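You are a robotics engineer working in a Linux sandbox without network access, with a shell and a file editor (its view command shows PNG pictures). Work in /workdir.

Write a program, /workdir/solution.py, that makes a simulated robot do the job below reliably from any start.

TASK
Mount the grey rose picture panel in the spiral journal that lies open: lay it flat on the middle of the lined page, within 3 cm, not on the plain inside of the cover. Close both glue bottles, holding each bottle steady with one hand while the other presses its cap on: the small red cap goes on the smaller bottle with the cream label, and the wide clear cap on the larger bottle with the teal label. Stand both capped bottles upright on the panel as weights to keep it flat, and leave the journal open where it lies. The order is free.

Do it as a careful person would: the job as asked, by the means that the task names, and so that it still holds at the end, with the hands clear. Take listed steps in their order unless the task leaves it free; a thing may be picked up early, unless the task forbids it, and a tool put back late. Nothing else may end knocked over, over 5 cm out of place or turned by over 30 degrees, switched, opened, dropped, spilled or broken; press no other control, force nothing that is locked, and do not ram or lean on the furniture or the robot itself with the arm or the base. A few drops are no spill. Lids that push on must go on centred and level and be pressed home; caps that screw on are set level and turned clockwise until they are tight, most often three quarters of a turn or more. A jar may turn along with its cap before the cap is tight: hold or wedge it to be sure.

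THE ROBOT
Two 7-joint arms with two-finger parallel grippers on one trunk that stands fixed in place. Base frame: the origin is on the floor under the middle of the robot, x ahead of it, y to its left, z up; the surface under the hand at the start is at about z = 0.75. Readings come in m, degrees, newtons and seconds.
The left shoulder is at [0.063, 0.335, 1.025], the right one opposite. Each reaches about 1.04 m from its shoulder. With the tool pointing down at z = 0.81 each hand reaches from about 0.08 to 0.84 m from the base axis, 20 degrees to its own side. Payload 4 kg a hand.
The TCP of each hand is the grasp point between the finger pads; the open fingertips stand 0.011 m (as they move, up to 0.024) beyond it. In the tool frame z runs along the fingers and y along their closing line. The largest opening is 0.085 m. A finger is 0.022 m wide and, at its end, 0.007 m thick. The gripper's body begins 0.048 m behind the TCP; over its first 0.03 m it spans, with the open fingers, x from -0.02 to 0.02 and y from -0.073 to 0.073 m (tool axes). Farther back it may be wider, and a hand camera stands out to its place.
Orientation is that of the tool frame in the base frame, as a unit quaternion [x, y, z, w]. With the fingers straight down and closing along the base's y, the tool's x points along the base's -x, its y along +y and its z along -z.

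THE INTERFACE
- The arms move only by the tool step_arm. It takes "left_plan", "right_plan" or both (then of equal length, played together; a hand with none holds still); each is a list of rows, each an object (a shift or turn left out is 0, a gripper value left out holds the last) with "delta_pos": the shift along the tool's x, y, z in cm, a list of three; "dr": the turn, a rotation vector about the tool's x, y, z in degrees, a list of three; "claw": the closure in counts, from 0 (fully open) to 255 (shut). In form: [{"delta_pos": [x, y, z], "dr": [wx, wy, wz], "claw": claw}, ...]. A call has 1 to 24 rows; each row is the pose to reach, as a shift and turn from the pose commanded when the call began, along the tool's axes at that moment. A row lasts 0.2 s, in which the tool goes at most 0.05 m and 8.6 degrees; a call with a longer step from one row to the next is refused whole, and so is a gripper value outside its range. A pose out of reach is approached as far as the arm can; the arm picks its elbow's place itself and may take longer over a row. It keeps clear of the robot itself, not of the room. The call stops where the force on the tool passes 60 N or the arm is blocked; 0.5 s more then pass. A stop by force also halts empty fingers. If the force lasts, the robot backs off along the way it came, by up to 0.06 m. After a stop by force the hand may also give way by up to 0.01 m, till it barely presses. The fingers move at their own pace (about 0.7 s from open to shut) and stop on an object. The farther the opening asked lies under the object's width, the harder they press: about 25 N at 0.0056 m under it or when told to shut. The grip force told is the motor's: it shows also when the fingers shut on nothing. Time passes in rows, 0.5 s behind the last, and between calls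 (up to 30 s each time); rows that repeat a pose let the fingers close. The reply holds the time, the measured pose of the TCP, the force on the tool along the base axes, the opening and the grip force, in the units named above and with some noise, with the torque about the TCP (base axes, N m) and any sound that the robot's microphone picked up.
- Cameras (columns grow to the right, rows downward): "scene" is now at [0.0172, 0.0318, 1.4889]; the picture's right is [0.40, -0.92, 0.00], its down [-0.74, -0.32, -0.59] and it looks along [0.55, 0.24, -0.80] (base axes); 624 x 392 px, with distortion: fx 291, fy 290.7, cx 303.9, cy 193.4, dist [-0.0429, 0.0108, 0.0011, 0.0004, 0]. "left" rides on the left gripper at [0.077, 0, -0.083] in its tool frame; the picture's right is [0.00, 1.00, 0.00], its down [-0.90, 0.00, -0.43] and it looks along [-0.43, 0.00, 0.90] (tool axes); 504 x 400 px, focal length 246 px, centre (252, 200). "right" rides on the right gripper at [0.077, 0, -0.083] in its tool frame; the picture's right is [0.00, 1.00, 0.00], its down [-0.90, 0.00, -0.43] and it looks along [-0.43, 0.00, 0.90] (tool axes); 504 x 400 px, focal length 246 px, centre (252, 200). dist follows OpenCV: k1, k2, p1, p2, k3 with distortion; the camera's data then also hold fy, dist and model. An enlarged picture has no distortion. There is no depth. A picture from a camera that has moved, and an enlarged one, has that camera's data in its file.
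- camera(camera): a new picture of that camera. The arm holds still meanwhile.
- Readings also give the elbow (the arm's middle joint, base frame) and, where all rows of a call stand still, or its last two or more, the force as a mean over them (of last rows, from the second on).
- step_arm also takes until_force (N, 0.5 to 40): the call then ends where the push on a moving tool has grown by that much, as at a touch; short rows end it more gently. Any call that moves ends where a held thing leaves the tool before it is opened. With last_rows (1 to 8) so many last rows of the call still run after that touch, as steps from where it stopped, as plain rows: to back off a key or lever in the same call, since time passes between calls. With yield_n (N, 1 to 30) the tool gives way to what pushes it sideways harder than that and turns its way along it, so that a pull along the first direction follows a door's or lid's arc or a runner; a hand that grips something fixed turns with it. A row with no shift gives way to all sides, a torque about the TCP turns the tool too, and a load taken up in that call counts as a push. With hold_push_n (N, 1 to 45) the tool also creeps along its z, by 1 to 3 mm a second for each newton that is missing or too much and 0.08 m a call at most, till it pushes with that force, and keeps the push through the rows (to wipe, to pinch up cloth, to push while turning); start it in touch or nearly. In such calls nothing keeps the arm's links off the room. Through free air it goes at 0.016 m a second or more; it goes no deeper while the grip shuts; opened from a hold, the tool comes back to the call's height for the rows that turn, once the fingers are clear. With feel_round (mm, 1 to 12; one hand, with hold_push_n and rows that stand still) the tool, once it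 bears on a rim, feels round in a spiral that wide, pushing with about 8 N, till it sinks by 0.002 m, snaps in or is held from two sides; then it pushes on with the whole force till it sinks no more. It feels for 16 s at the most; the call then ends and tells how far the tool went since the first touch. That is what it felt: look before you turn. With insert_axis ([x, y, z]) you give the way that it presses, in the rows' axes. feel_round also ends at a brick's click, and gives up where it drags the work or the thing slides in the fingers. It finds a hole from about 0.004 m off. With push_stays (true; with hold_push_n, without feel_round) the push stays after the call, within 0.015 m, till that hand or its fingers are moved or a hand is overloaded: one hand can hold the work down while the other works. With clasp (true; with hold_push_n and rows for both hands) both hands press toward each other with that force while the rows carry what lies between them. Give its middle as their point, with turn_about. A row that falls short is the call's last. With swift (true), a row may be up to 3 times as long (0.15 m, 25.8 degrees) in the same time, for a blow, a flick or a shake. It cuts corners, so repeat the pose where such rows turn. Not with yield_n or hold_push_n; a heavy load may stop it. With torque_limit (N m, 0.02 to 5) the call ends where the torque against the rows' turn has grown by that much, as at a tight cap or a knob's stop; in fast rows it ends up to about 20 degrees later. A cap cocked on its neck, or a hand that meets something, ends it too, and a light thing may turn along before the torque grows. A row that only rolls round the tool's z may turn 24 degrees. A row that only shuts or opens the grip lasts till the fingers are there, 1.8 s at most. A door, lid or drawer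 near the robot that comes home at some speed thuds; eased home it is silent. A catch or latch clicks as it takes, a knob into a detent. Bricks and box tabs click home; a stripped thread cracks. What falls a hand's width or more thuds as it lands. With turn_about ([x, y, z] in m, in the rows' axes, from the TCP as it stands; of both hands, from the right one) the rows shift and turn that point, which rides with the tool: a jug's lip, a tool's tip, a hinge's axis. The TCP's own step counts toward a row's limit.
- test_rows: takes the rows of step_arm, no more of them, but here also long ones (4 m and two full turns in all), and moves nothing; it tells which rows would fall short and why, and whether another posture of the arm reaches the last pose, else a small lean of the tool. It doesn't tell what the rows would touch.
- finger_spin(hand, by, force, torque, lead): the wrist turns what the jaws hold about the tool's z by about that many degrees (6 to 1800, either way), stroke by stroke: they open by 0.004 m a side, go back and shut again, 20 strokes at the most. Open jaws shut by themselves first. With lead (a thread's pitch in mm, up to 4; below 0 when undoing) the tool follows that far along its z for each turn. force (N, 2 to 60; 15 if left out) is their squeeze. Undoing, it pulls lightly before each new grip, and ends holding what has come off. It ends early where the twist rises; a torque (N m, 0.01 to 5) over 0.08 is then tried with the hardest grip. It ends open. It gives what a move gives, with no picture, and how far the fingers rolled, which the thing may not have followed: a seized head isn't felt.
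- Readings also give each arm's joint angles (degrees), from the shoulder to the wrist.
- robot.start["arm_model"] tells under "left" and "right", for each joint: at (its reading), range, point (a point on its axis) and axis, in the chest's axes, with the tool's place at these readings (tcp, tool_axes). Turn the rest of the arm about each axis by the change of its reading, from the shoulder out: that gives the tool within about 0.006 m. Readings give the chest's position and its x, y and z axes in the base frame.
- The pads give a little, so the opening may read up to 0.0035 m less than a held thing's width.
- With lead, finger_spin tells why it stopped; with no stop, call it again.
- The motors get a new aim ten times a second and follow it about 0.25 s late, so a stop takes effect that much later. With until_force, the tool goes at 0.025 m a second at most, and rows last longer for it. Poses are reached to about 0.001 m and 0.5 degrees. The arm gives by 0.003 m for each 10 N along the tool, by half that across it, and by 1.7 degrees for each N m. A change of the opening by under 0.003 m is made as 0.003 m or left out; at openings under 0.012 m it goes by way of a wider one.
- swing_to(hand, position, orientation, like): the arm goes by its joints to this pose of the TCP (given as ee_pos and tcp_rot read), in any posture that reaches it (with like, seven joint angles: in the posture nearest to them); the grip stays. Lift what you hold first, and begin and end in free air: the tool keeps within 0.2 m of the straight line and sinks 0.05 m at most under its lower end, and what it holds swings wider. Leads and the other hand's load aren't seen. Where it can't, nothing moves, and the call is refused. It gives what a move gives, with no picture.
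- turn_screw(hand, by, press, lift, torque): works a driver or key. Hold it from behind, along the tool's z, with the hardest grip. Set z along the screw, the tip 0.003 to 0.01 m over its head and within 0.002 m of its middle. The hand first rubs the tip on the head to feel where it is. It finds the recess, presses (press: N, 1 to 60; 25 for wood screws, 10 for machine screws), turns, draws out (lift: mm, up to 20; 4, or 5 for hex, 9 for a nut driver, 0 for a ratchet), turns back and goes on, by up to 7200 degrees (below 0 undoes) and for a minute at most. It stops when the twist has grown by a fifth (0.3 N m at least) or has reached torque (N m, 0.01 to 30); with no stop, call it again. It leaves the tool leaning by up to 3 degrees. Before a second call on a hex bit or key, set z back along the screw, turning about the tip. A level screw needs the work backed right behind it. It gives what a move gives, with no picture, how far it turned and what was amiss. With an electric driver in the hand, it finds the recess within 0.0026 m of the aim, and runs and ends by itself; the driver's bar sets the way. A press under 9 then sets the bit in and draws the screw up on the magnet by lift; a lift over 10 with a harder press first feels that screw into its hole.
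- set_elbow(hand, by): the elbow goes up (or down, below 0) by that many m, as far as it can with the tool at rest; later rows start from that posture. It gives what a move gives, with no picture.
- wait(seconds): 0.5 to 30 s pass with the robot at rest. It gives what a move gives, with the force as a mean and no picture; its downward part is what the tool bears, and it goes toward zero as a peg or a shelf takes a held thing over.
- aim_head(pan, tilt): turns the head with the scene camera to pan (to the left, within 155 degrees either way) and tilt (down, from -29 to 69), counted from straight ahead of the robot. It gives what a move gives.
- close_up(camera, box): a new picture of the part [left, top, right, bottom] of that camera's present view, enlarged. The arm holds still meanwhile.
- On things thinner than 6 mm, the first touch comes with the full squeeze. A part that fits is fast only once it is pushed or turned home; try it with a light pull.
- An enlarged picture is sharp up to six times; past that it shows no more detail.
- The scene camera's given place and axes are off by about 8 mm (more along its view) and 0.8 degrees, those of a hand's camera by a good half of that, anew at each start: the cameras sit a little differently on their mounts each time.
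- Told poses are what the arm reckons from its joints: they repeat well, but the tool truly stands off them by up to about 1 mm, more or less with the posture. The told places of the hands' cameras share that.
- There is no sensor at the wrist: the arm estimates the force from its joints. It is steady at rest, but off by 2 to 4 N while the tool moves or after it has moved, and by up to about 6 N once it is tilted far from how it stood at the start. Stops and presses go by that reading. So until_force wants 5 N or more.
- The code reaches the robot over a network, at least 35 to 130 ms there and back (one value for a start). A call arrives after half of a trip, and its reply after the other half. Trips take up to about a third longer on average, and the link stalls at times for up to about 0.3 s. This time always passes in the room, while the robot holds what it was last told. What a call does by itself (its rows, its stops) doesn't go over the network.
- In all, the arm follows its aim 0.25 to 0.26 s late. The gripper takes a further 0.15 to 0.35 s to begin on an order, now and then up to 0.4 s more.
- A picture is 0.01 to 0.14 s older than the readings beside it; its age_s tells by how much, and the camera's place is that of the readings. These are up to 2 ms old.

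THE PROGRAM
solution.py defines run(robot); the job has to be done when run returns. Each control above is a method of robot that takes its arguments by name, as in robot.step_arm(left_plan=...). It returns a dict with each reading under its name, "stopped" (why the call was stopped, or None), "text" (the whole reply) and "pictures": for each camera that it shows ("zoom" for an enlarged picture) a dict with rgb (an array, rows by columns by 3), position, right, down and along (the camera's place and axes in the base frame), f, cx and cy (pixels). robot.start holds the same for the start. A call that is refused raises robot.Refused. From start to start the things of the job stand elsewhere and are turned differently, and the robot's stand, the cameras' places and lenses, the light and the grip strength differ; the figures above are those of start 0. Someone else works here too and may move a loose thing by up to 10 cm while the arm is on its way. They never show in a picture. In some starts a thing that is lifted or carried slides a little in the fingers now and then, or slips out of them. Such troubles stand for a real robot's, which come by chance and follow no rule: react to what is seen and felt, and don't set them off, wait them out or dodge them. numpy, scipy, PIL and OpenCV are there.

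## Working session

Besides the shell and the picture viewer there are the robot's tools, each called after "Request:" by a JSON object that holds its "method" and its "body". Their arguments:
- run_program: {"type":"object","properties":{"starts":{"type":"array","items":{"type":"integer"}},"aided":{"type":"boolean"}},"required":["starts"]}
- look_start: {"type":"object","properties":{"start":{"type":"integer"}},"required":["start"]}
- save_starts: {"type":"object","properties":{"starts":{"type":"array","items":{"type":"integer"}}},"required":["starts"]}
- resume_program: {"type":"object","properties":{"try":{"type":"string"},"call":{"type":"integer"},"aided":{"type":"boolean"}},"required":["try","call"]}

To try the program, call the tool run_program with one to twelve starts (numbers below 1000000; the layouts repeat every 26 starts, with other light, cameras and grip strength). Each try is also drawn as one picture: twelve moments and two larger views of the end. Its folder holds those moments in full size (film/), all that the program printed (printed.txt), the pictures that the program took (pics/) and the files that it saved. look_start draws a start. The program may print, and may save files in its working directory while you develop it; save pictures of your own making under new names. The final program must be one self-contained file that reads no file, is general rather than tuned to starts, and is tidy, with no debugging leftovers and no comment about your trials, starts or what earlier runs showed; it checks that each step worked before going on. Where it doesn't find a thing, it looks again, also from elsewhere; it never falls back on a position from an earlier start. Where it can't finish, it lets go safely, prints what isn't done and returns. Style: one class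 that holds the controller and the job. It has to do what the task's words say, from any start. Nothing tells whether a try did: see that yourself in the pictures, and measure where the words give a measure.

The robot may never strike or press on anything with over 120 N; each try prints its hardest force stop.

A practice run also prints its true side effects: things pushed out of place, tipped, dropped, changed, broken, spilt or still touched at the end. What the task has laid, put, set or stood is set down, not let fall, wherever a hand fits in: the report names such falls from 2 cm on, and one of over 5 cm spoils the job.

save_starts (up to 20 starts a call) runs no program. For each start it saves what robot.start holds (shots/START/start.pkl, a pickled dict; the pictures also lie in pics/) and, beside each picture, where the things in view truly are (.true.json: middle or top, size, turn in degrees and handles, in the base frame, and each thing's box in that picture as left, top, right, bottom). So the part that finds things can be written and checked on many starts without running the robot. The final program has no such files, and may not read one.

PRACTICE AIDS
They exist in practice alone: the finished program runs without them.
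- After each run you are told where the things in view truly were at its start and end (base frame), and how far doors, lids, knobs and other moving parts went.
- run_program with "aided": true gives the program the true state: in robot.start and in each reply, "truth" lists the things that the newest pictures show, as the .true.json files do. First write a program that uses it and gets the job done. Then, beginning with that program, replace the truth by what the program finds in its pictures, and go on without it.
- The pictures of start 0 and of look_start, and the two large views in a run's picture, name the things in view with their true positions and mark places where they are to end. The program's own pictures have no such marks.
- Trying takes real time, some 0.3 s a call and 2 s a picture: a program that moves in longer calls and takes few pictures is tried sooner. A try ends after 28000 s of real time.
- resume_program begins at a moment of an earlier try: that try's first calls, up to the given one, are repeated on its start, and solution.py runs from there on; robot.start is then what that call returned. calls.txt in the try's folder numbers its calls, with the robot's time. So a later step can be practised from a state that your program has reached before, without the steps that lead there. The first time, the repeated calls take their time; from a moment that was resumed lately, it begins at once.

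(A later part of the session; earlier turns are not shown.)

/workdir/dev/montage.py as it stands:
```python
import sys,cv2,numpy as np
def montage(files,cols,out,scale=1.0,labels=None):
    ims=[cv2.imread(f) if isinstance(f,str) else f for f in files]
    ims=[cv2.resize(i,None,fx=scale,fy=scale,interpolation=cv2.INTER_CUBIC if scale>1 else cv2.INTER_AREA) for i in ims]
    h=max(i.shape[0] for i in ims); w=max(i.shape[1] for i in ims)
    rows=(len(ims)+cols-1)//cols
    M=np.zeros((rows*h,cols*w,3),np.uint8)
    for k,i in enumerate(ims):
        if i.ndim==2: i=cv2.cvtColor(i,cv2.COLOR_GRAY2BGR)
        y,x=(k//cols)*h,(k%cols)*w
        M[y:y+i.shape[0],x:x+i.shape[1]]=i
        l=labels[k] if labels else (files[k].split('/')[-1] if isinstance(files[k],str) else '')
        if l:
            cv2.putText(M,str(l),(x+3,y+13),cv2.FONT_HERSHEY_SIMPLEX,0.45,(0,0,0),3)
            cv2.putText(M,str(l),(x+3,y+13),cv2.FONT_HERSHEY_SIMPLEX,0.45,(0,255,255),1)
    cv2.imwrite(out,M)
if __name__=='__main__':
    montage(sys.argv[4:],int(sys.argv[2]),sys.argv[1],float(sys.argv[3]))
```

View /workdir/v/a.png

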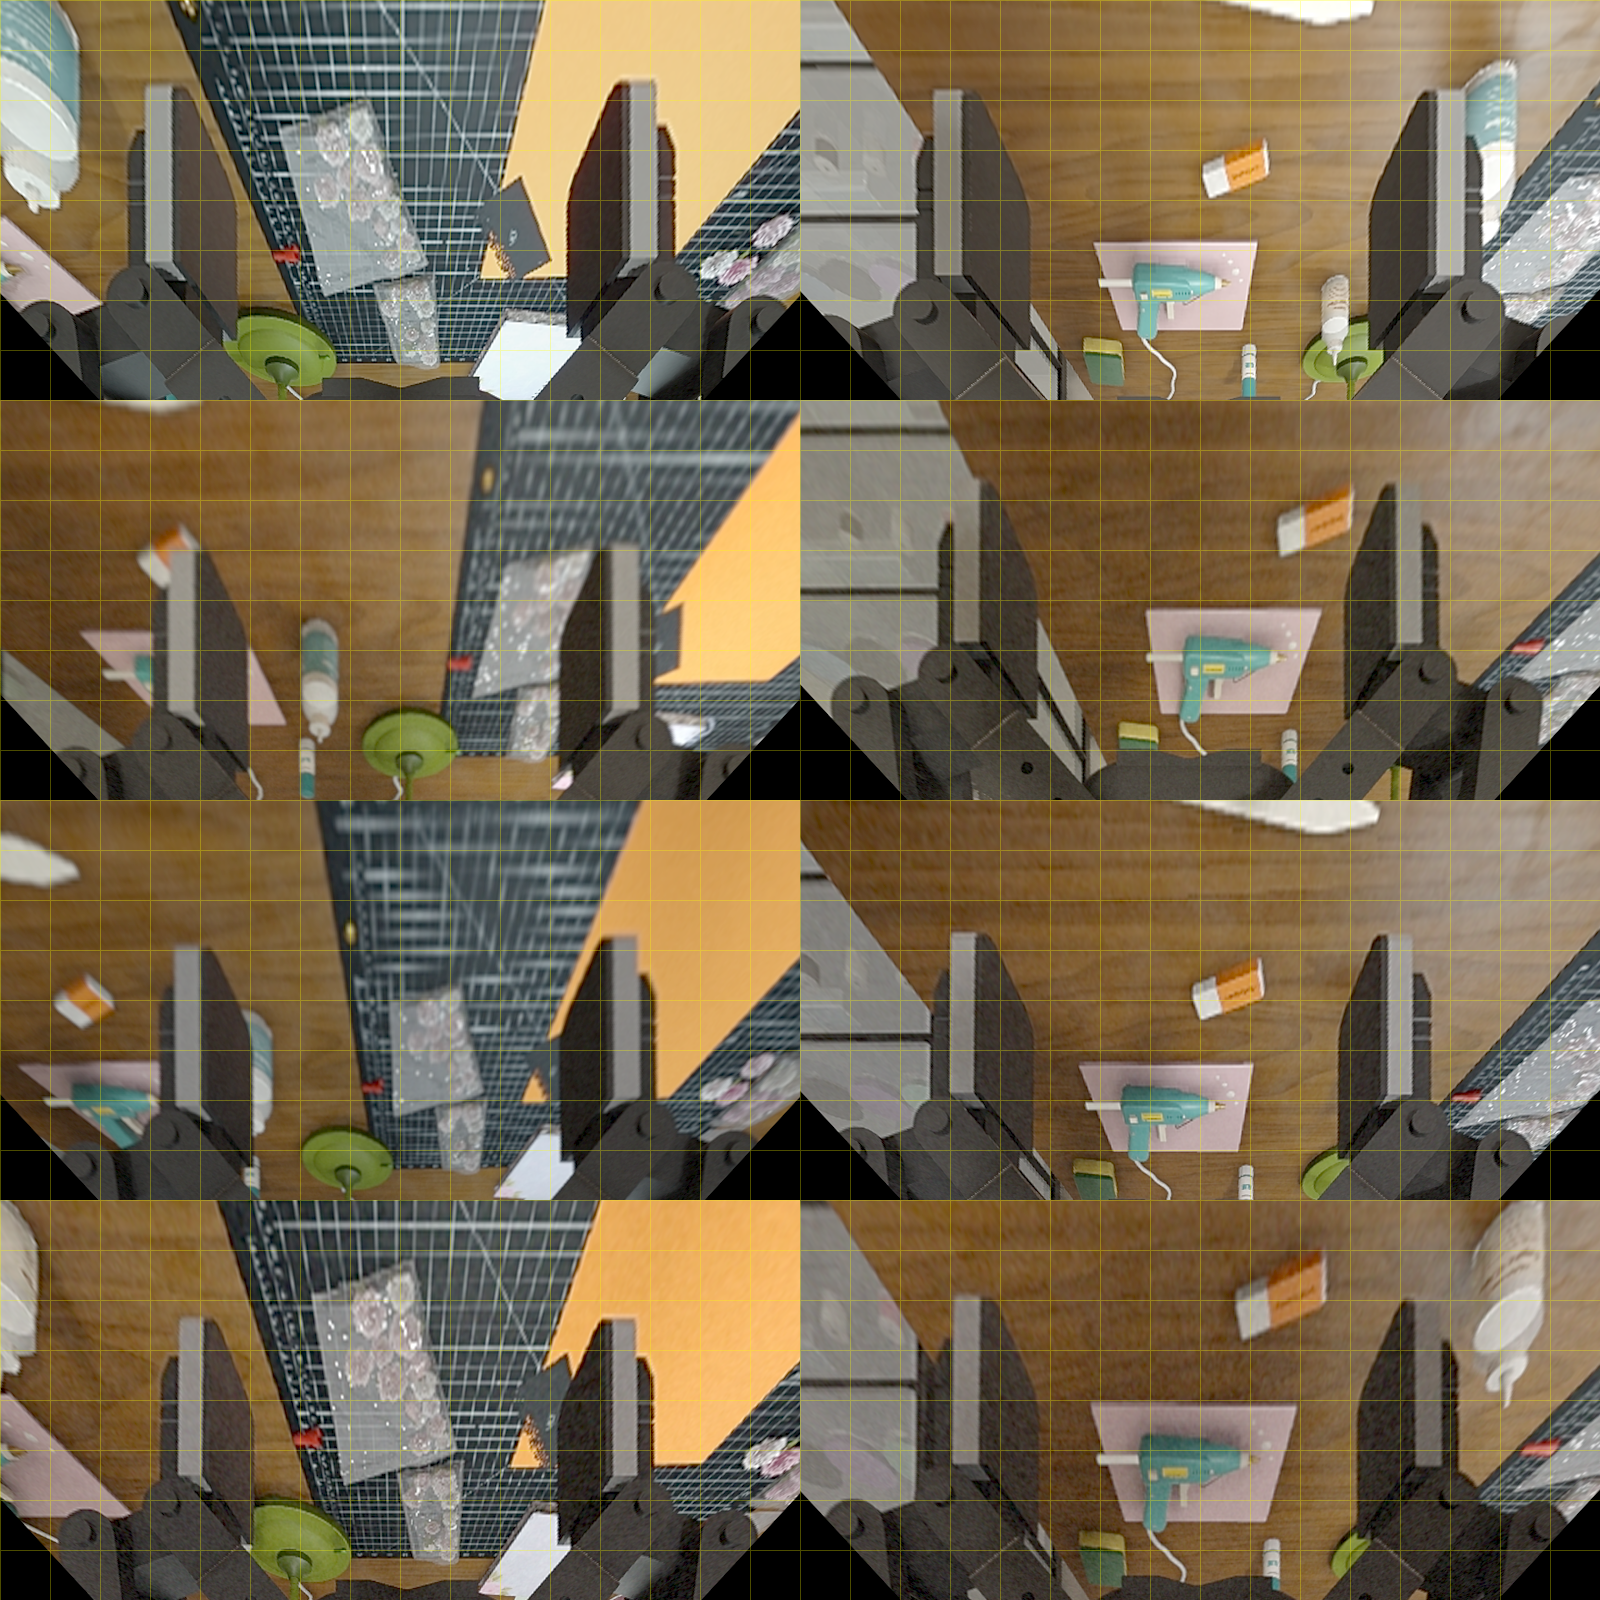

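```bash
cd /workdir && ls && ls dev runs && cat dev/base1.py && cat dev/vis.py && cat dev/f1.py
```

```text
dev
pics
runs
shots
solution.py
start0
v
dev:
base0.py
base1.py
f1.py
m1.py
m2.py
montage.py
summ.py
t_ik.py
vis.py

runs:
003_start0
004_start0
005_start0
006_start0
007_start0
008_start0
import numpy as np, cv2, pickle, time
from scipy.spatial.transform import Rotation as Rot
np.set_printoptions(precision=4,suppress=True,linewidth=200)
MODEL={'left': {'at': [30.07, 26.4, 52.64, 84.8, -21.12, 79.24, -156.39], 'range': [[-175.0, 175.0], [-126.0, 126.0], [-175.0, 175.0], [2.0, 145.0], [-175.0, 175.0], [-117.0, 117.0], [-175.0, 175.0]], 'point': [[0.06, 0.33, -0.1284], [0.0627, 0.3346, 0.0], [0.1469, 0.2933, 0.1884], [0.2298, 0.2408, 0.3746], [0.4194, 0.3172, 0.3333], [0.5148, 0.3587, 0.3134], [0.5147, 0.3584, 0.1459]], 'axis': [[0.0, 0.0, -1.0], [0.5011, 0.8654, 0.0], [0.3848, -0.2229, 0.8957], [-0.312, 0.8819, 0.3535], [0.8999, 0.3936, -0.1876], [-0.4008, 0.9162, -0.0004], [-0.0007, -0.0008, -1.0]], 'slides': [False, False, False, False, False, False, False], 'tcp': [0.5146, 0.3583, 0.0039], 'tool_axes': [[-1.0, -0.0003, 0.0007], [-0.0003, 1.0, -0.0008], [-0.0007, -0.0008, -1.0]]}, 'right': {'at': [3.35, 21.62, -37.37, 80.86, 13.01, 81.77, 139.36], 'range': [[-175.0, 175.0], [-126.0, 126.0], [-175.0, 175.0], [2.0, 145.0], [-175.0, 175.0], [-117.0, 117.0], [-175.0, 175.0]], 'point': [[0.06, -0.33, -0.1284], [0.0603, -0.3354, 0.0], [0.1381, -0.3372, 0.1956], [0.2116, -0.3278, 0.3926], [0.3644, -0.1887, 0.3645], [0.4439, -0.1203, 0.3495], [0.4439, -0.1199, 0.1821]], 'axis': [[0.0, 0.0, 1.0], [-0.0584, 0.9983, 0.0], [-0.3679, -0.0215, -0.9296], [-0.6097, 0.7604, 0.2237], [-0.7516, -0.6442, 0.1415], [-0.6507, 0.7594, 0.0009], [-0.0007, -0.0018, 1.0]], 'slides': [False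, False, False, False, False, False, False], 'tcp': [0.444, -0.1197, 0.04], 'tool_axes': [[-1.0, 0.0009, -0.0007], [0.0009, 1.0, 0.0018], [0.0007, 0.0018, -1.0]]}}
UP=np.array([0,0,1.0])
class Abort(Exception): pass
class X:
    def __init__(s,robot):
        s.robot=robot; s.state=robot.start; s.model=robot.start.get('arm_model') or MODEL; s.truth={}
        s.keep(robot.start)
    def keep(s,r):
        for t in r.get('truth') or []: s.truth[t['name']]=t
    def call(s,name,**kw):
        r=getattr(s.robot,name)(**kw)
        if 'left_ee_pos' in r: s.state=r
        s.keep(r)
        extra=[l for l in r['text'].split('\n') if not l.startswith(('time','left_','right_','chest','head pan','left joints','right joints'))]
        if extra and name not in('camera','close_up'): print('   >>',name,' | '.join(extra)[:400])
        return r
    @staticmethod
    def tool(az,tilt,roll=0):
        """fingers lean by tilt from straight down toward azimuth az; camera on the upper side at roll 0"""
        return Rot.from_euler('ZYZ',[az,180-tilt,180+roll],degrees=True).as_matrix()
    def pose(s,h):
        return np.array(s.state[h+'_ee_pos']),Rot.from_quat(s.state[h+'_tcp_rot']).as_matrix()
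    def fk(s,h,q):
        m=s.model[h]; R=np.eye(3); t=np.array([0,0,1.0248]); pts=[];axs=[]
        for a,c,d in zip(m['axis'],m['point'],np.radians(np.array(q)-m['at'])):
            a=np.array(a);c=np.array(c)
            pts.append(R@c+t);axs.append(R@a)
            Q=cv2.Rodrigues(a*d)[0]
            t=t+R@(c-Q@c);R=R@Q
        return R@np.array(m['tcp'])+t,R@np.array(m['tool_axes']).T,np.array(pts),np.array(axs)
    def ik(s,h,p,R,q0):
        lim=np.array(s.model[h]['range']);lo,hi=lim[:,0]+6,lim[:,1]-6
        q=np.array(q0,float); pref=np.array([0,40,0,90,0,40,0.]); w=np.array([1,1,1.5,0,1,0.5,0.6])
        for it in range(80):
            p1,R1,pts,axs=s.fk(h,q)
            e=np.r_[p-p1,0.3*cv2.Rodrigues(R@R1.T)[0].ravel()]
            J=np.vstack([np.cross(axs,p1-pts).T,0.3*axs.T])
            Ji=J.T@np.linalg.inv(J@J.T+1e-4*np.eye(6))
            d=np.degrees(Ji@e)+(0.15 if it<60 else 0)*(np.eye(7)-np.linalg.pinv(J)@J)@(w*(pref-q))
            q=np.clip(q+d*min(1,20/max(np.abs(d).max(),1e-9)),lo,hi)
        return q,np.linalg.norm(e),np.sum(w*(q-pref)**2),pts
    def posture(s,h,p,R):
        best=None; p=np.array(p,float)
        for q0 in [[0,40,0,90,0,40,0],[0,40,0,90,70,50,-90],[0,40,0,90,-70,50,90],[0,40,0,90,0,-30,0],[0,40,0,90,70,50,90],[0,40,0,90,-70,50,-90],[0,40,0,90,70,-50,-90],[0,40,0,90,-70,-50,90]]:
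            q,e,c,pts=s.ik(h,p,R,q0)
            if e<0.002 and (best is None or c<best[1]): best=(q,c,pts)
        return best
    def swing(s,h,p,R):
        b=s.posture(h,p,R)
        kw={'like':[float(v) for v in b[0]]} if b else {}
        s.call('swing_to',hand=h,position=[float(v) for v in p],orientation=list(Rot.from_matrix(R).as_quat()),**kw)
        s.report('swing',h,p,R)
    def report(s,what,h,p,R):
        p1,R1=s.pose(h)
        print(what,h,p1,'err',np.round(1000*(p1-p),1),round(Rot.from_matrix(R1.T@R).magnitude()*57.3,2),(s.state['stopped'] or '')[:0],'F',s.state[h+'_ft_force'],'gap',s.state[h+'_finger_gap'],s.state[h+'_gripper_force'],'q',np.round(s.state[h+'_joint angles']).astype(int),'t',s.state['time'])
    def rows(s,h,p,R,step=0.04,turn=8,claw=None):
        p0,R0=s.pose(h)
        d=R0.T@(np.array(p)-p0); w=Rot.from_matrix(R0.T@R).as_rotvec(degrees=True)
        n=int(max(1,np.ceil(np.linalg.norm(d)/step),np.ceil(np.linalg.norm(w)/turn)))
        rows=[]
        for k in range(1,n+1):
            r={'delta_pos':list(100*d*k/n),'dr':list(w*k/n)}
            if claw is not None: r['claw']=claw
            rows.append(r)
        return rows
    def move(s,h,p,R=None,step=0.04,turn=8,claw=None,**kw):
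        if R is None: R=s.pose(h)[1]
        p=np.array(p,float)
        for _ in range(6):
            rows=s.rows(h,p,R,step,turn,claw)
            s.call('step_arm',**{h+'_plan':rows[:24]},**kw)
            if len(rows)<=24 or s.state['stopped']: break
        s.report('move',h,p,R)
        if s.state['stopped'] and not('until_force' in kw and 'as was asked' in s.state['stopped']): raise Abort(s.state['stopped'])
    def shift(s,h,d,**kw): s.move(h,s.pose(h)[0]+np.array(d),**kw)
    def grip(s,h,claw):
        s.call('step_arm',**{h+'_plan':[{'claw':claw}]})
        s.report('grip %d'%claw,h,*s.pose(h))
    def pic(s,c):
        return s.call('camera',camera=c)['pictures'][c]
    def project(s,pic,P):
        d=np.array(P)-pic['position']; z=d@pic['along']
        return np.array([pic['cx']+pic['f']*(d@pic['right'])/z,pic['cy']+pic['f']*(d@pic['down'])/z])
    def view(s,c):
        if c=='scene': return s.scene
        p,R=s.pose(c)
        return {'position':p+R@[0.0767,0,-0.083],'right':R@[0,1,0],'down':R@[-0.903,0,-0.43],'along':R@[-0.43,0,0.903],'f':245.7,'cx':252,'cy':200}
    def zoom(s,c,P,size):
        pic=s.view(c); u,v=s.project(pic,P)
        half=max(42,size/2*pic['f']/np.linalg.norm(np.array(P)-pic['position']))
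        W,H=(624,392) if c=='scene' else (504,400)
        u=np.clip(u,half,W-half);v=np.clip(v,half*H/W,H-half*H/W)
        box=[int(max(0,u-half)),int(max(0,v-half*H/W)),int(min(W,u+half)),int(min(H,v+half*H/W))]
        return s.call('close_up',camera=c,box=box)['pictures']['zoom']
    def head(s,pan,tilt):
        s.call('aim_head',pan=pan,tilt=tilt); s.scene=s.pic('scene')
    def tr(s,n):
        t=s.truth.get(n); print('   TRUTH',n,t and {k:t[k] for k in t if k in('centre','yaw','tilt','foot_top_z','size')})

    def still(s,h,n,**kw):
        s.call('step_arm',**{h+'_plan':[{}]*n},**kw); s.report('still',h,*s.pose(h))
def run(robot):
    x=X(robot)
    try: job(x)
    except Abort as e: print('ABORT',e)
import numpy as np, cv2, json
def load(path):
    path=path.replace('.png','')
    d=json.load(open(path+'.json'))
    for k in ['position','right','down','along','dist']:
        if k in d: d[k]=np.array(d[k],float)
    d['rgb']=cv2.imread(path+'.png')[:,:,::-1].copy()
    return d
def project(pic,P):
    d=np.asarray(P,float)-pic['position']; z=d@pic['along']
    x,y=(d@pic['right'])/z,(d@pic['down'])/z
    if 'dist' in pic:
        k1,k2,p1,p2,k3=pic['dist']; r2=x*x+y*y; s=1+k1*r2+k2*r2**2+k3*r2**3
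        x,y=x*s+2*p1*x*y+p2*(r2+2*x*x), y*s+p1*(r2+2*y*y)+2*p2*x*y
    uv=np.stack([pic['cx']+pic['f']*x,pic['cy']+pic.get('fy',pic['f'])*y],-1)
    uv[z<=0.01]=-1e4
    return uv
def ray(pic,u,v):
    x,y=(u-pic['cx'])/pic['f'],(v-pic['cy'])/pic.get('fy',pic['f'])
    if 'dist' in pic:
        x,y=cv2.undistortPoints(np.array([[[x,y]]],float),np.eye(3),pic['dist'])[0,0]
    r=pic['along']+x*pic['right']+y*pic['down']; return r/np.linalg.norm(r)
def onz(pic,u,v,z):
    r=ray(pic,u,v); return pic['position']+r*(z-pic['position'][2])/r[2]
def tri(obs):
    A=np.zeros((3,3));b=np.zeros(3)
    for pic,u,v in obs:
        r=ray(pic,u,v);M=np.eye(3)-np.outer(r,r);A+=M;b+=M@pic['position']
    return np.linalg.solve(A,b)
def plane(pic,origin,eu,ev,w,h,res):
    U,V=np.meshgrid(np.arange(w),np.arange(h))
    P=np.asarray(origin)+res*(U[...,None]*np.asarray(eu)+V[...,None]*np.asarray(ev))
    uv=project(pic,P).astype(np.float32)
    return cv2.remap(pic['rgb'],uv[...,0]-0.5,uv[...,1]-0.5,cv2.INTER_CUBIC)
def ortho(pic,x1,y1,x0,y0,z,res):
    return plane(pic,[x1,y1,z],[0,-1,0],[-1,0,0],int((y1-y0)/res),int((x1-x0)/res),res)
def side(pic,c,z0,z1,half,res):
    d=np.array([c[0],c[1],0])-pic['position']*[1,1,0]; d/=np.linalg.norm(d)
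    e=np.array([d[1],-d[0],0])
    return plane(pic,np.array([c[0],c[1],z1])-half*e,e,[0,0,-1],int(2*half/res),int((z1-z0)/res),res)
def grid(im,step,off=(0,0),col=(255,255,0),lab=None):
    im=im.copy(); o=im.copy()
    for k,x in enumerate(np.arange(off[0],im.shape[1],step)): cv2.line(o,(int(round(x)),0),(int(round(x)),im.shape[0]),col,1)
    for k,y in enumerate(np.arange(off[1],im.shape[0],step)): cv2.line(o,(0,int(round(y))),(im.shape[1],int(round(y))),col,1)
    return cv2.addWeighted(im,0.7,o,0.3,0)
def save(p,im): cv2.imwrite(p,im[:,:,::-1] if im.ndim==3 else im)
import sys,pickle; sys.path.insert(0,'dev')
from vis import *
from montage import montage
from scipy.spatial.transform import Rotation as Rot
def toolpic(s,h):
    d=pickle.load(open(f'shots/{s}/start.pkl','rb')); p=d['pictures'][h]
    R=Rot.from_quat(d[h+'_tcp_rot']).as_matrix(); t=np.array(d[h+'_ee_pos'])
    q=dict(p); q['position']=R.T@(p['position']-t)
    for k in ['right','down','along']: q[k]=R.T@p[k]
    return q,d[h+'_finger_gap']
if __name__=='__main__':
    A=[]
    for s in range(40):
        for h in ['left','right']:
            q,g=toolpic(s,h); A.append(np.r_[q['position'],q['along'],q['right'],q['f'],q['cx'],q['cy'],g])
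    np.set_printoptions(precision=5,suppress=True,linewidth=200)
    print(np.mean(A,0));print(np.std(A,0))
    ims=[]
    for s,h in [(0,'left'),(0,'right'),(1,'left'),(1,'right'),(5,'left'),(5,'right'),(10,'left'),(10,'right')]:
        q,g=toolpic(s,h); r=0.0002
        im=plane(q,[0.011,-0.08,0.03],[0,1,0],[0,0,-1],800,400,r)
        im=(255*(im/255.)**0.55).astype(np.uint8)
        ims.append(grid(im,50)[:,:,::-1])
    montage(ims,2,'v/a.png')
```

```bash
cd /workdir && cat dev/summ.py && python3 dev/summ.py | head -60 && cat shots/0/pics/000_left.true.json | head -80
```

```text
import json,pickle,collections
names=collections.Counter()
for s in range(40):
    T={}
    for c in ['scene','left','right']:
        for t in json.load(open(f'shots/{s}/pics/000_{c}.true.json'))['things']:
            T.setdefault(t['name'],t)
    for n in T: names[n]+=1
    d=pickle.load(open(f'shots/{s}/start.pkl','rb'))
    print(s,'L',d['left_ee_pos'],'R',d['right_ee_pos'],d['head pan, tilt'],d['chest position'])
    for n,t in T.items():
        if any(k in n for k in ['panel','glue','first chip','cap','folder']):
            print('    ',n[:24].ljust(24),t['centre'],t.get('size'),t.get('yaw'),t.get('tilt'),t.get('foot_top_z'),t.get('axis',''))
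print(names)
0 L [0.5146, 0.3583, 1.0288] R [0.4441, -0.1197, 1.0648] [23.5, 53.5] [-0.0, -0.0001, 1.0248]
     rose picture panel       [0.479, -0.063, 0.751] [0.106, 0.14, 0.001] -90.0 0 [0.75, 0.751] 
     first chipboard page of  [0.41, 0.302, 0.765] None None None None [-0.98, 0.21, 0.0]
     paper glue bottle        [0.842, 0.072, 0.806] [0.034, 0.034, 0.113] -89.0 0 [0.75, 0.863] 
     tacky glue bottle        [0.653, 0.118, 0.815] [0.042, 0.042, 0.131] -111.0 0 [0.75, 0.881] 
     clear glue cap           [0.52, 0.15, 0.767] [0.029, 0.031, 0.034] -90.0 0 [0.75, 0.784] 
     bone folder              [0.595, -0.083, 0.752] [0.17, 0.022, 0.005] 82.0 0 [0.75, 0.755] 
1 L [0.4496, 0.099, 1.0903] R [0.4871, -0.2413, 1.0622] [0.4, 50.1] [-0.0001, -0.0, 1.0248]
     rose picture panel       [0.413, -0.356, 0.751] [0.106, 0.14, 0.001] -90.0 0 [0.75, 0.751] 
     first chipboard page of  [0.41, 0.252, 0.765] None None None None [-0.98, 0.21, 0.0]
     paper glue bottle        [0.471, -0.006, 0.806] [0.034, 0.034, 0.113] 94.0 0 [0.75, 0.863] 
     tacky glue bottle        [0.786, -0.007, 0.815] [0.042, 0.042, 0.131] 12.0 0 [0.75, 0.881] 
     clear glue cap           [0.52, 0.1, 0.767] [0.029, 0.031, 0.034] -90.0 0 [0.75, 0.784] 
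     bone folder              [0.595, -0.133, 0.752] [0.17, 0.022, 0.005] 82.0 0 [0.75, 0.755] 
2 L [0.4324, 0.1559, 1.1037] R [0.4909, -0.233, 1.0306] [18.1, 59.1] [-0.0001, -0.0001, 1.0249]
     rose picture panel       [0.351, -0.224, 0.751] [0.106, 0.14, 0.001] -90.0 0 [0.75, 0.751] 
     first chipboard page of  [0.41, 0.252, 0.765] None None None None [-0.98, 0.21, 0.0]
     paper glue bottle        [0.836, 0.084, 0.806] [0.034, 0.034, 0.113] 103.0 0 [0.75, 0.863] 
     tacky glue bottle        [0.55, -0.05, 0.815] [0.042, 0.042, 0.131] 179.0 0 [0.75, 0.881] 
     bone folder              [0.595, -0.133, 0.752] [0.17, 0.022, 0.005] 82.0 0 [0.75, 0.755] 
     clear glue cap           [0.52, 0.1, 0.767] [0.029, 0.031, 0.034] -90.0 0 [0.75, 0.784] 
     hot glue gun             [0.854, -0.216, 0.77] [0.176, 0.112, 0.028] 90.0 0 [0.756, 0.784] 
     glue gun trigger         [0.849, -0.212, 0.77] None None None None [0.0, -1.0, 0.0]
3 L [0.4117, 0.2057, 1.0771] R [0.516, -0.1712, 1.0392] [32.7, 59.3] [-0.0001, -0.0, 1.0248]
     rose picture panel       [0.282, -0.124, 0.751] [0.106, 0.14, 0.001] -90.0 0 [0.75, 0.751] 
     first chipboard page of  [0.36, 0.302, 0.765] None None None None [-0.98, 0.21, 0.0]
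     paper glue bottle        [0.439, 0.07, 0.806] [0.034, 0.034, 0.113] -138.0 0 [0.75, 0.863] 
     tacky glue bottle        [0.482, -0.054, 0.815] [0.042, 0.042, 0.131] -106.0 0 [0.75, 0.881] 
     bone folder              [0.545, -0.083, 0.752] [0.17, 0.022, 0.005] 82.0 0 [0.75, 0.755] 
     clear glue cap           [0.47, 0.15, 0.767] [0.029, 0.031, 0.034] -90.0 0 [0.75, 0.784] 
     hot glue gun             [0.804, -0.166, 0.77] [0.176, 0.112, 0.028] 90.0 0 [0.756, 0.784] 
     glue gun trigger         [0.799, -0.162, 0.77] None None None None [0.0, -1.0, 0.0]
4 L [0.4959, 0.2211, 1.057] R [0.4453, -0.1152, 1.0468] [3.9, 54.6] [0.0, -0.0001, 1.0248]
     rose picture panel       [0.498, -0.148, 0.751] [0.106, 0.14, 0.001] -90.0 0 [0.75, 0.751] 
     first chipboard page of  [0.41, 0.252, 0.765] None None None None [-0.98, 0.21, 0.0]
     paper glue bottle        [0.433, 0.026, 0.806] [0.034, 0.034, 0.113] 30.0 0 [0.75, 0.863] 
     tacky glue bottle        [0.604, 0.11, 0.815] [0.042, 0.042, 0.131] 9.0 0 [0.75, 0.881] 
     clear glue cap           [0.52, 0.1, 0.767] [0.029, 0.031, 0.034] -90.0 0 [0.75, 0.784] 
     bone folder              [0.595, -0.133, 0.752] [0.17, 0.022, 0.005] 82.0 0 [0.75, 0.755] 
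5 L [0.4706, 0.2727, 1.0845] R [0.5313, -0.1136, 1.0149] [32.2, 53.2] [0.0001, -0.0002, 1.0248]
     rose picture panel       [0.416, -0.017, 0.751] [0.106, 0.14, 0.001] -90.0 0 [0.75, 0.751] 
     first chipboard page of  [0.46, 0.302, 0.765] None None None None [-0.98, 0.21, 0.0]
     paper glue bottle        [0.571, -0.055, 0.806] [0.034, 0.034, 0.113] -49.0 0 [0.75, 0.863] 
     tacky glue bottle        [0.788, 0.086, 0.815] [0.042, 0.042, 0.131] 56.0 0 [0.75, 0.881] 
     bone folder              [0.645, -0.083, 0.752] [0.17, 0.022, 0.005] 82.0 0 [0.75, 0.755] 
     clear glue cap           [0.57, 0.15, 0.767] [0.029, 0.031, 0.034] -90.0 0 [0.75, 0.784] 
     hot glue gun             [0.904, -0.166, 0.77] [0.176, 0.112, 0.028] 90.0 0 [0.756, 0.784] 
6 L [0.4721, 0.2691, 1.0998] R [0.5039, -0.2035, 1.0124] [10.0, 45.5] [0.0, -0.0001, 1.0248]
     rose picture panel       [0.449, -0.083, 0.751] [0.106, 0.14, 0.001] -90.0 0 [0.75, 0.751] 
     first chipboard page of  [0.41, 0.302, 0.765] None None None None [-0.98, 0.21, 0.0]
     paper glue bottle        [0.79, -0.012, 0.806] [0.034, 0.034, 0.113] 32.0 0 [0.75, 0.863] 
     tacky glue bottle        [0.809, 0.139, 0.815] [0.042, 0.042, 0.131] 100.0 0 [0.75, 0.881] 
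     bone folder              [0.595, -0.083, 0.752] [0.17, 0.022, 0.005] 82.0 0 [0.75, 0.755] 
     clear glue cap           [0.52, 0.15, 0.767] [0.029, 0.031, 0.034] -90.0 0 [0.75, 0.784] 
     hot glue gun             [0.854, -0.166, 0.77] [0.176, 0.112, 0.028] 90.0 0 [0.756, 0.784] 
7 L [0.4508, 0.3036, 1.0871] R [0.4427, -0.1239, 1.0426] [6.4, 49.1] [-0.0003, 0.0, 1.0247]
     rose picture panel       [0.527, -0.078, 0.751] [0.106, 0.14, 0.001] -90.0 0 [0.75, 0.751] 
     first chipboard page of  [0.46, 0.302, 0.765] None None None None [-0.98, 0.21, 0.0]
     paper glue bottle        [0.906, 0.086, 0.806] [0.034, 0.034, 0.113] -128.0 0 [0.75, 0.863] 
     tacky glue bottle        [0.751, 0.16, 0.815] [0.042, 0.042, 0.131] -37.0 0 [0.75, 0.881] 
{"time_s": 0.0, "things": [{"name": "rose picture panel", "centre": [0.479, -0.063, 0.751], "size": [0.106, 0.14, 0.001], "yaw": -90.0, "tilt": 0, "foot_top_z": [0.75, 0.751], "box": [0, 138, 8, 164]}, {"name": "first chipboard page of the brown journal", "centre": [0.41, 0.302, 0.765], "handles": [[0.395, 0.231, 0.765]], "moves": "turns", "axis": [-0.98, 0.21, 0.0], "pivot": [0.426, 0.375, 0.759], "now": -0.0, "shut_open": [0.0, 180.0], "box": [144, 0, 277, 146]}, {"name": "paper glue bottle", "centre": [0.842, 0.072, 0.806], "size": [0.034, 0.034, 0.113], "yaw": -89.0, "tilt": 0, "foot_top_z": [0.75, 0.863]}, {"name": "tacky glue bottle", "centre": [0.653, 0.118, 0.815], "size": [0.042, 0.042, 0.131], "yaw": -111.0, "tilt": 0, "foot_top_z": [0.75, 0.881], "box": [56, 211, 124, 276]}, {"name": "second chipboard page of the brown journal", "centre": [0.411, 0.302, 0.762], "handles": [[0.395, 0.231, 0.762]], "moves": "turns", "axis": [-0.98, 0.21, 0.0], "pivot": [0.426, 0.375, 0.759], "now": -0.0, "shut_open": [0.0, 180.0]},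 {"name": "third chipboard page of the brown journal", "centre": [0.411, 0.302, 0.76], "handles": [[0.395, 0.231, 0.76]], "moves": "turns", "axis": [-0.98, 0.21, 0.0], "pivot": [0.426, 0.375, 0.759], "now": -0.0, "shut_open": [0.0, 180.0]}, {"name": "fourth chipboard page of the brown journal", "centre": [0.41, 0.302, 0.758], "handles": [[0.395, 0.231, 0.758]], "moves": "turns", "axis": [-0.98, 0.21, 0.0], "pivot": [0.426, 0.375, 0.759], "now": -0.0, "shut_open": [0.0, 180.0]}, {"name": "fifth chipboard page of the brown journal", "centre": [0.411, 0.302, 0.756], "handles": [[0.395, 0.231, 0.756]], "moves": "turns", "axis": [-0.98, 0.21, 0.0], "pivot": [0.426, 0.375, 0.759], "now": -0.0, "shut_open": [0.0, 180.0]}, {"name": "sixth chipboard page of the brown journal", "centre": [0.411, 0.302, 0.753], "handles": [[0.395, 0.231, 0.753]], "moves": "turns", "axis": [-0.98, 0.21, 0.0], "pivot": [0.426, 0.375, 0.759], "now": -0.0, "shut_open": [0.0, 180.0]}, {"name": "brown spiral journal", "centre": [0.412, 0.31, 0.761], "size": [0.171, 0.199, 0.022], "yaw": -102.0, "tilt": 0, "foot_top_z": [0.75, 0.772], "box": [242, 1, 292, 139]}, {"name": "brown journal cover", "centre": [0.442, 0.451, 0.751], "handles": [[0.458, 0.523, 0.751]], "moves": "turns", "axis": [-0.98, 0.21, 0.0], "pivot": [0.426, 0.375, 0.759], "now": 180.0, "shut_open": [0.0, 180.0], "box": [251, 0, 407, 164]}, {"name": "ivory paper rosebud", "centre": [0.706, 0.324, 0.757], "size": [0.02, 0.019, 0.01], "yaw": -12.0, "tilt": 0, "foot_top_z": [0.752, 0.762], "box": [228, 244, 239, 253]}, {"name": "clear glue cap", "centre": [0.52, 0.15, 0.767], "size": [0.029, 0.031, 0.034], "yaw": -90.0, "tilt": 0, "foot_top_z": [0.75, 0.784], "box": [93, 133, 121, 156]}, {"name": "small pale pink paper rose", "centre": [0.716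, 0.299, 0.759], "size": [0.027, 0.027, 0.014], "yaw": 89.0, "tilt": 0, "foot_top_z": [0.752, 0.766], "box": [212, 246, 227, 260]}, {"name": "small pale pink paper rose", "centre": [0.728, 0.328, 0.759], "size": [0.027, 0.026, 0.014], "yaw": -120.0, "tilt": 0, "foot_top_z": [0.752, 0.766], "box": [228, 252, 244, 266]}, {"name": "bone folder", "centre": [0.595, -0.083, 0.752], "size": [0.17, 0.022, 0.005], "yaw": 82.0, "tilt": 0, "foot_top_z": [0.75, 0.755], "box": [0, 187, 33, 201]}]}Traceback (most recent call last):
  File "/workdir/dev/summ.py", line 13, in <module>
    print('    ',n[:24].ljust(24),t['centre'],t.get('size'),t.get('yaw'),t.get('tilt'),t.get('foot_top_z'),t.get('axis',''))
    ~~~~~^^^^^^^^^^^^^^^^^^^^^^^^^^^^^^^^^^^^^^^^^^^^^^^^^^^^^^^^^^^^^^^^^^^^^^^^^^^^^^^^^^^^^^^^^^^^^^^^^^^^^^^^^^^^^^^^^^^
BrokenPipeError: [Errno 32] Broken pipe
```

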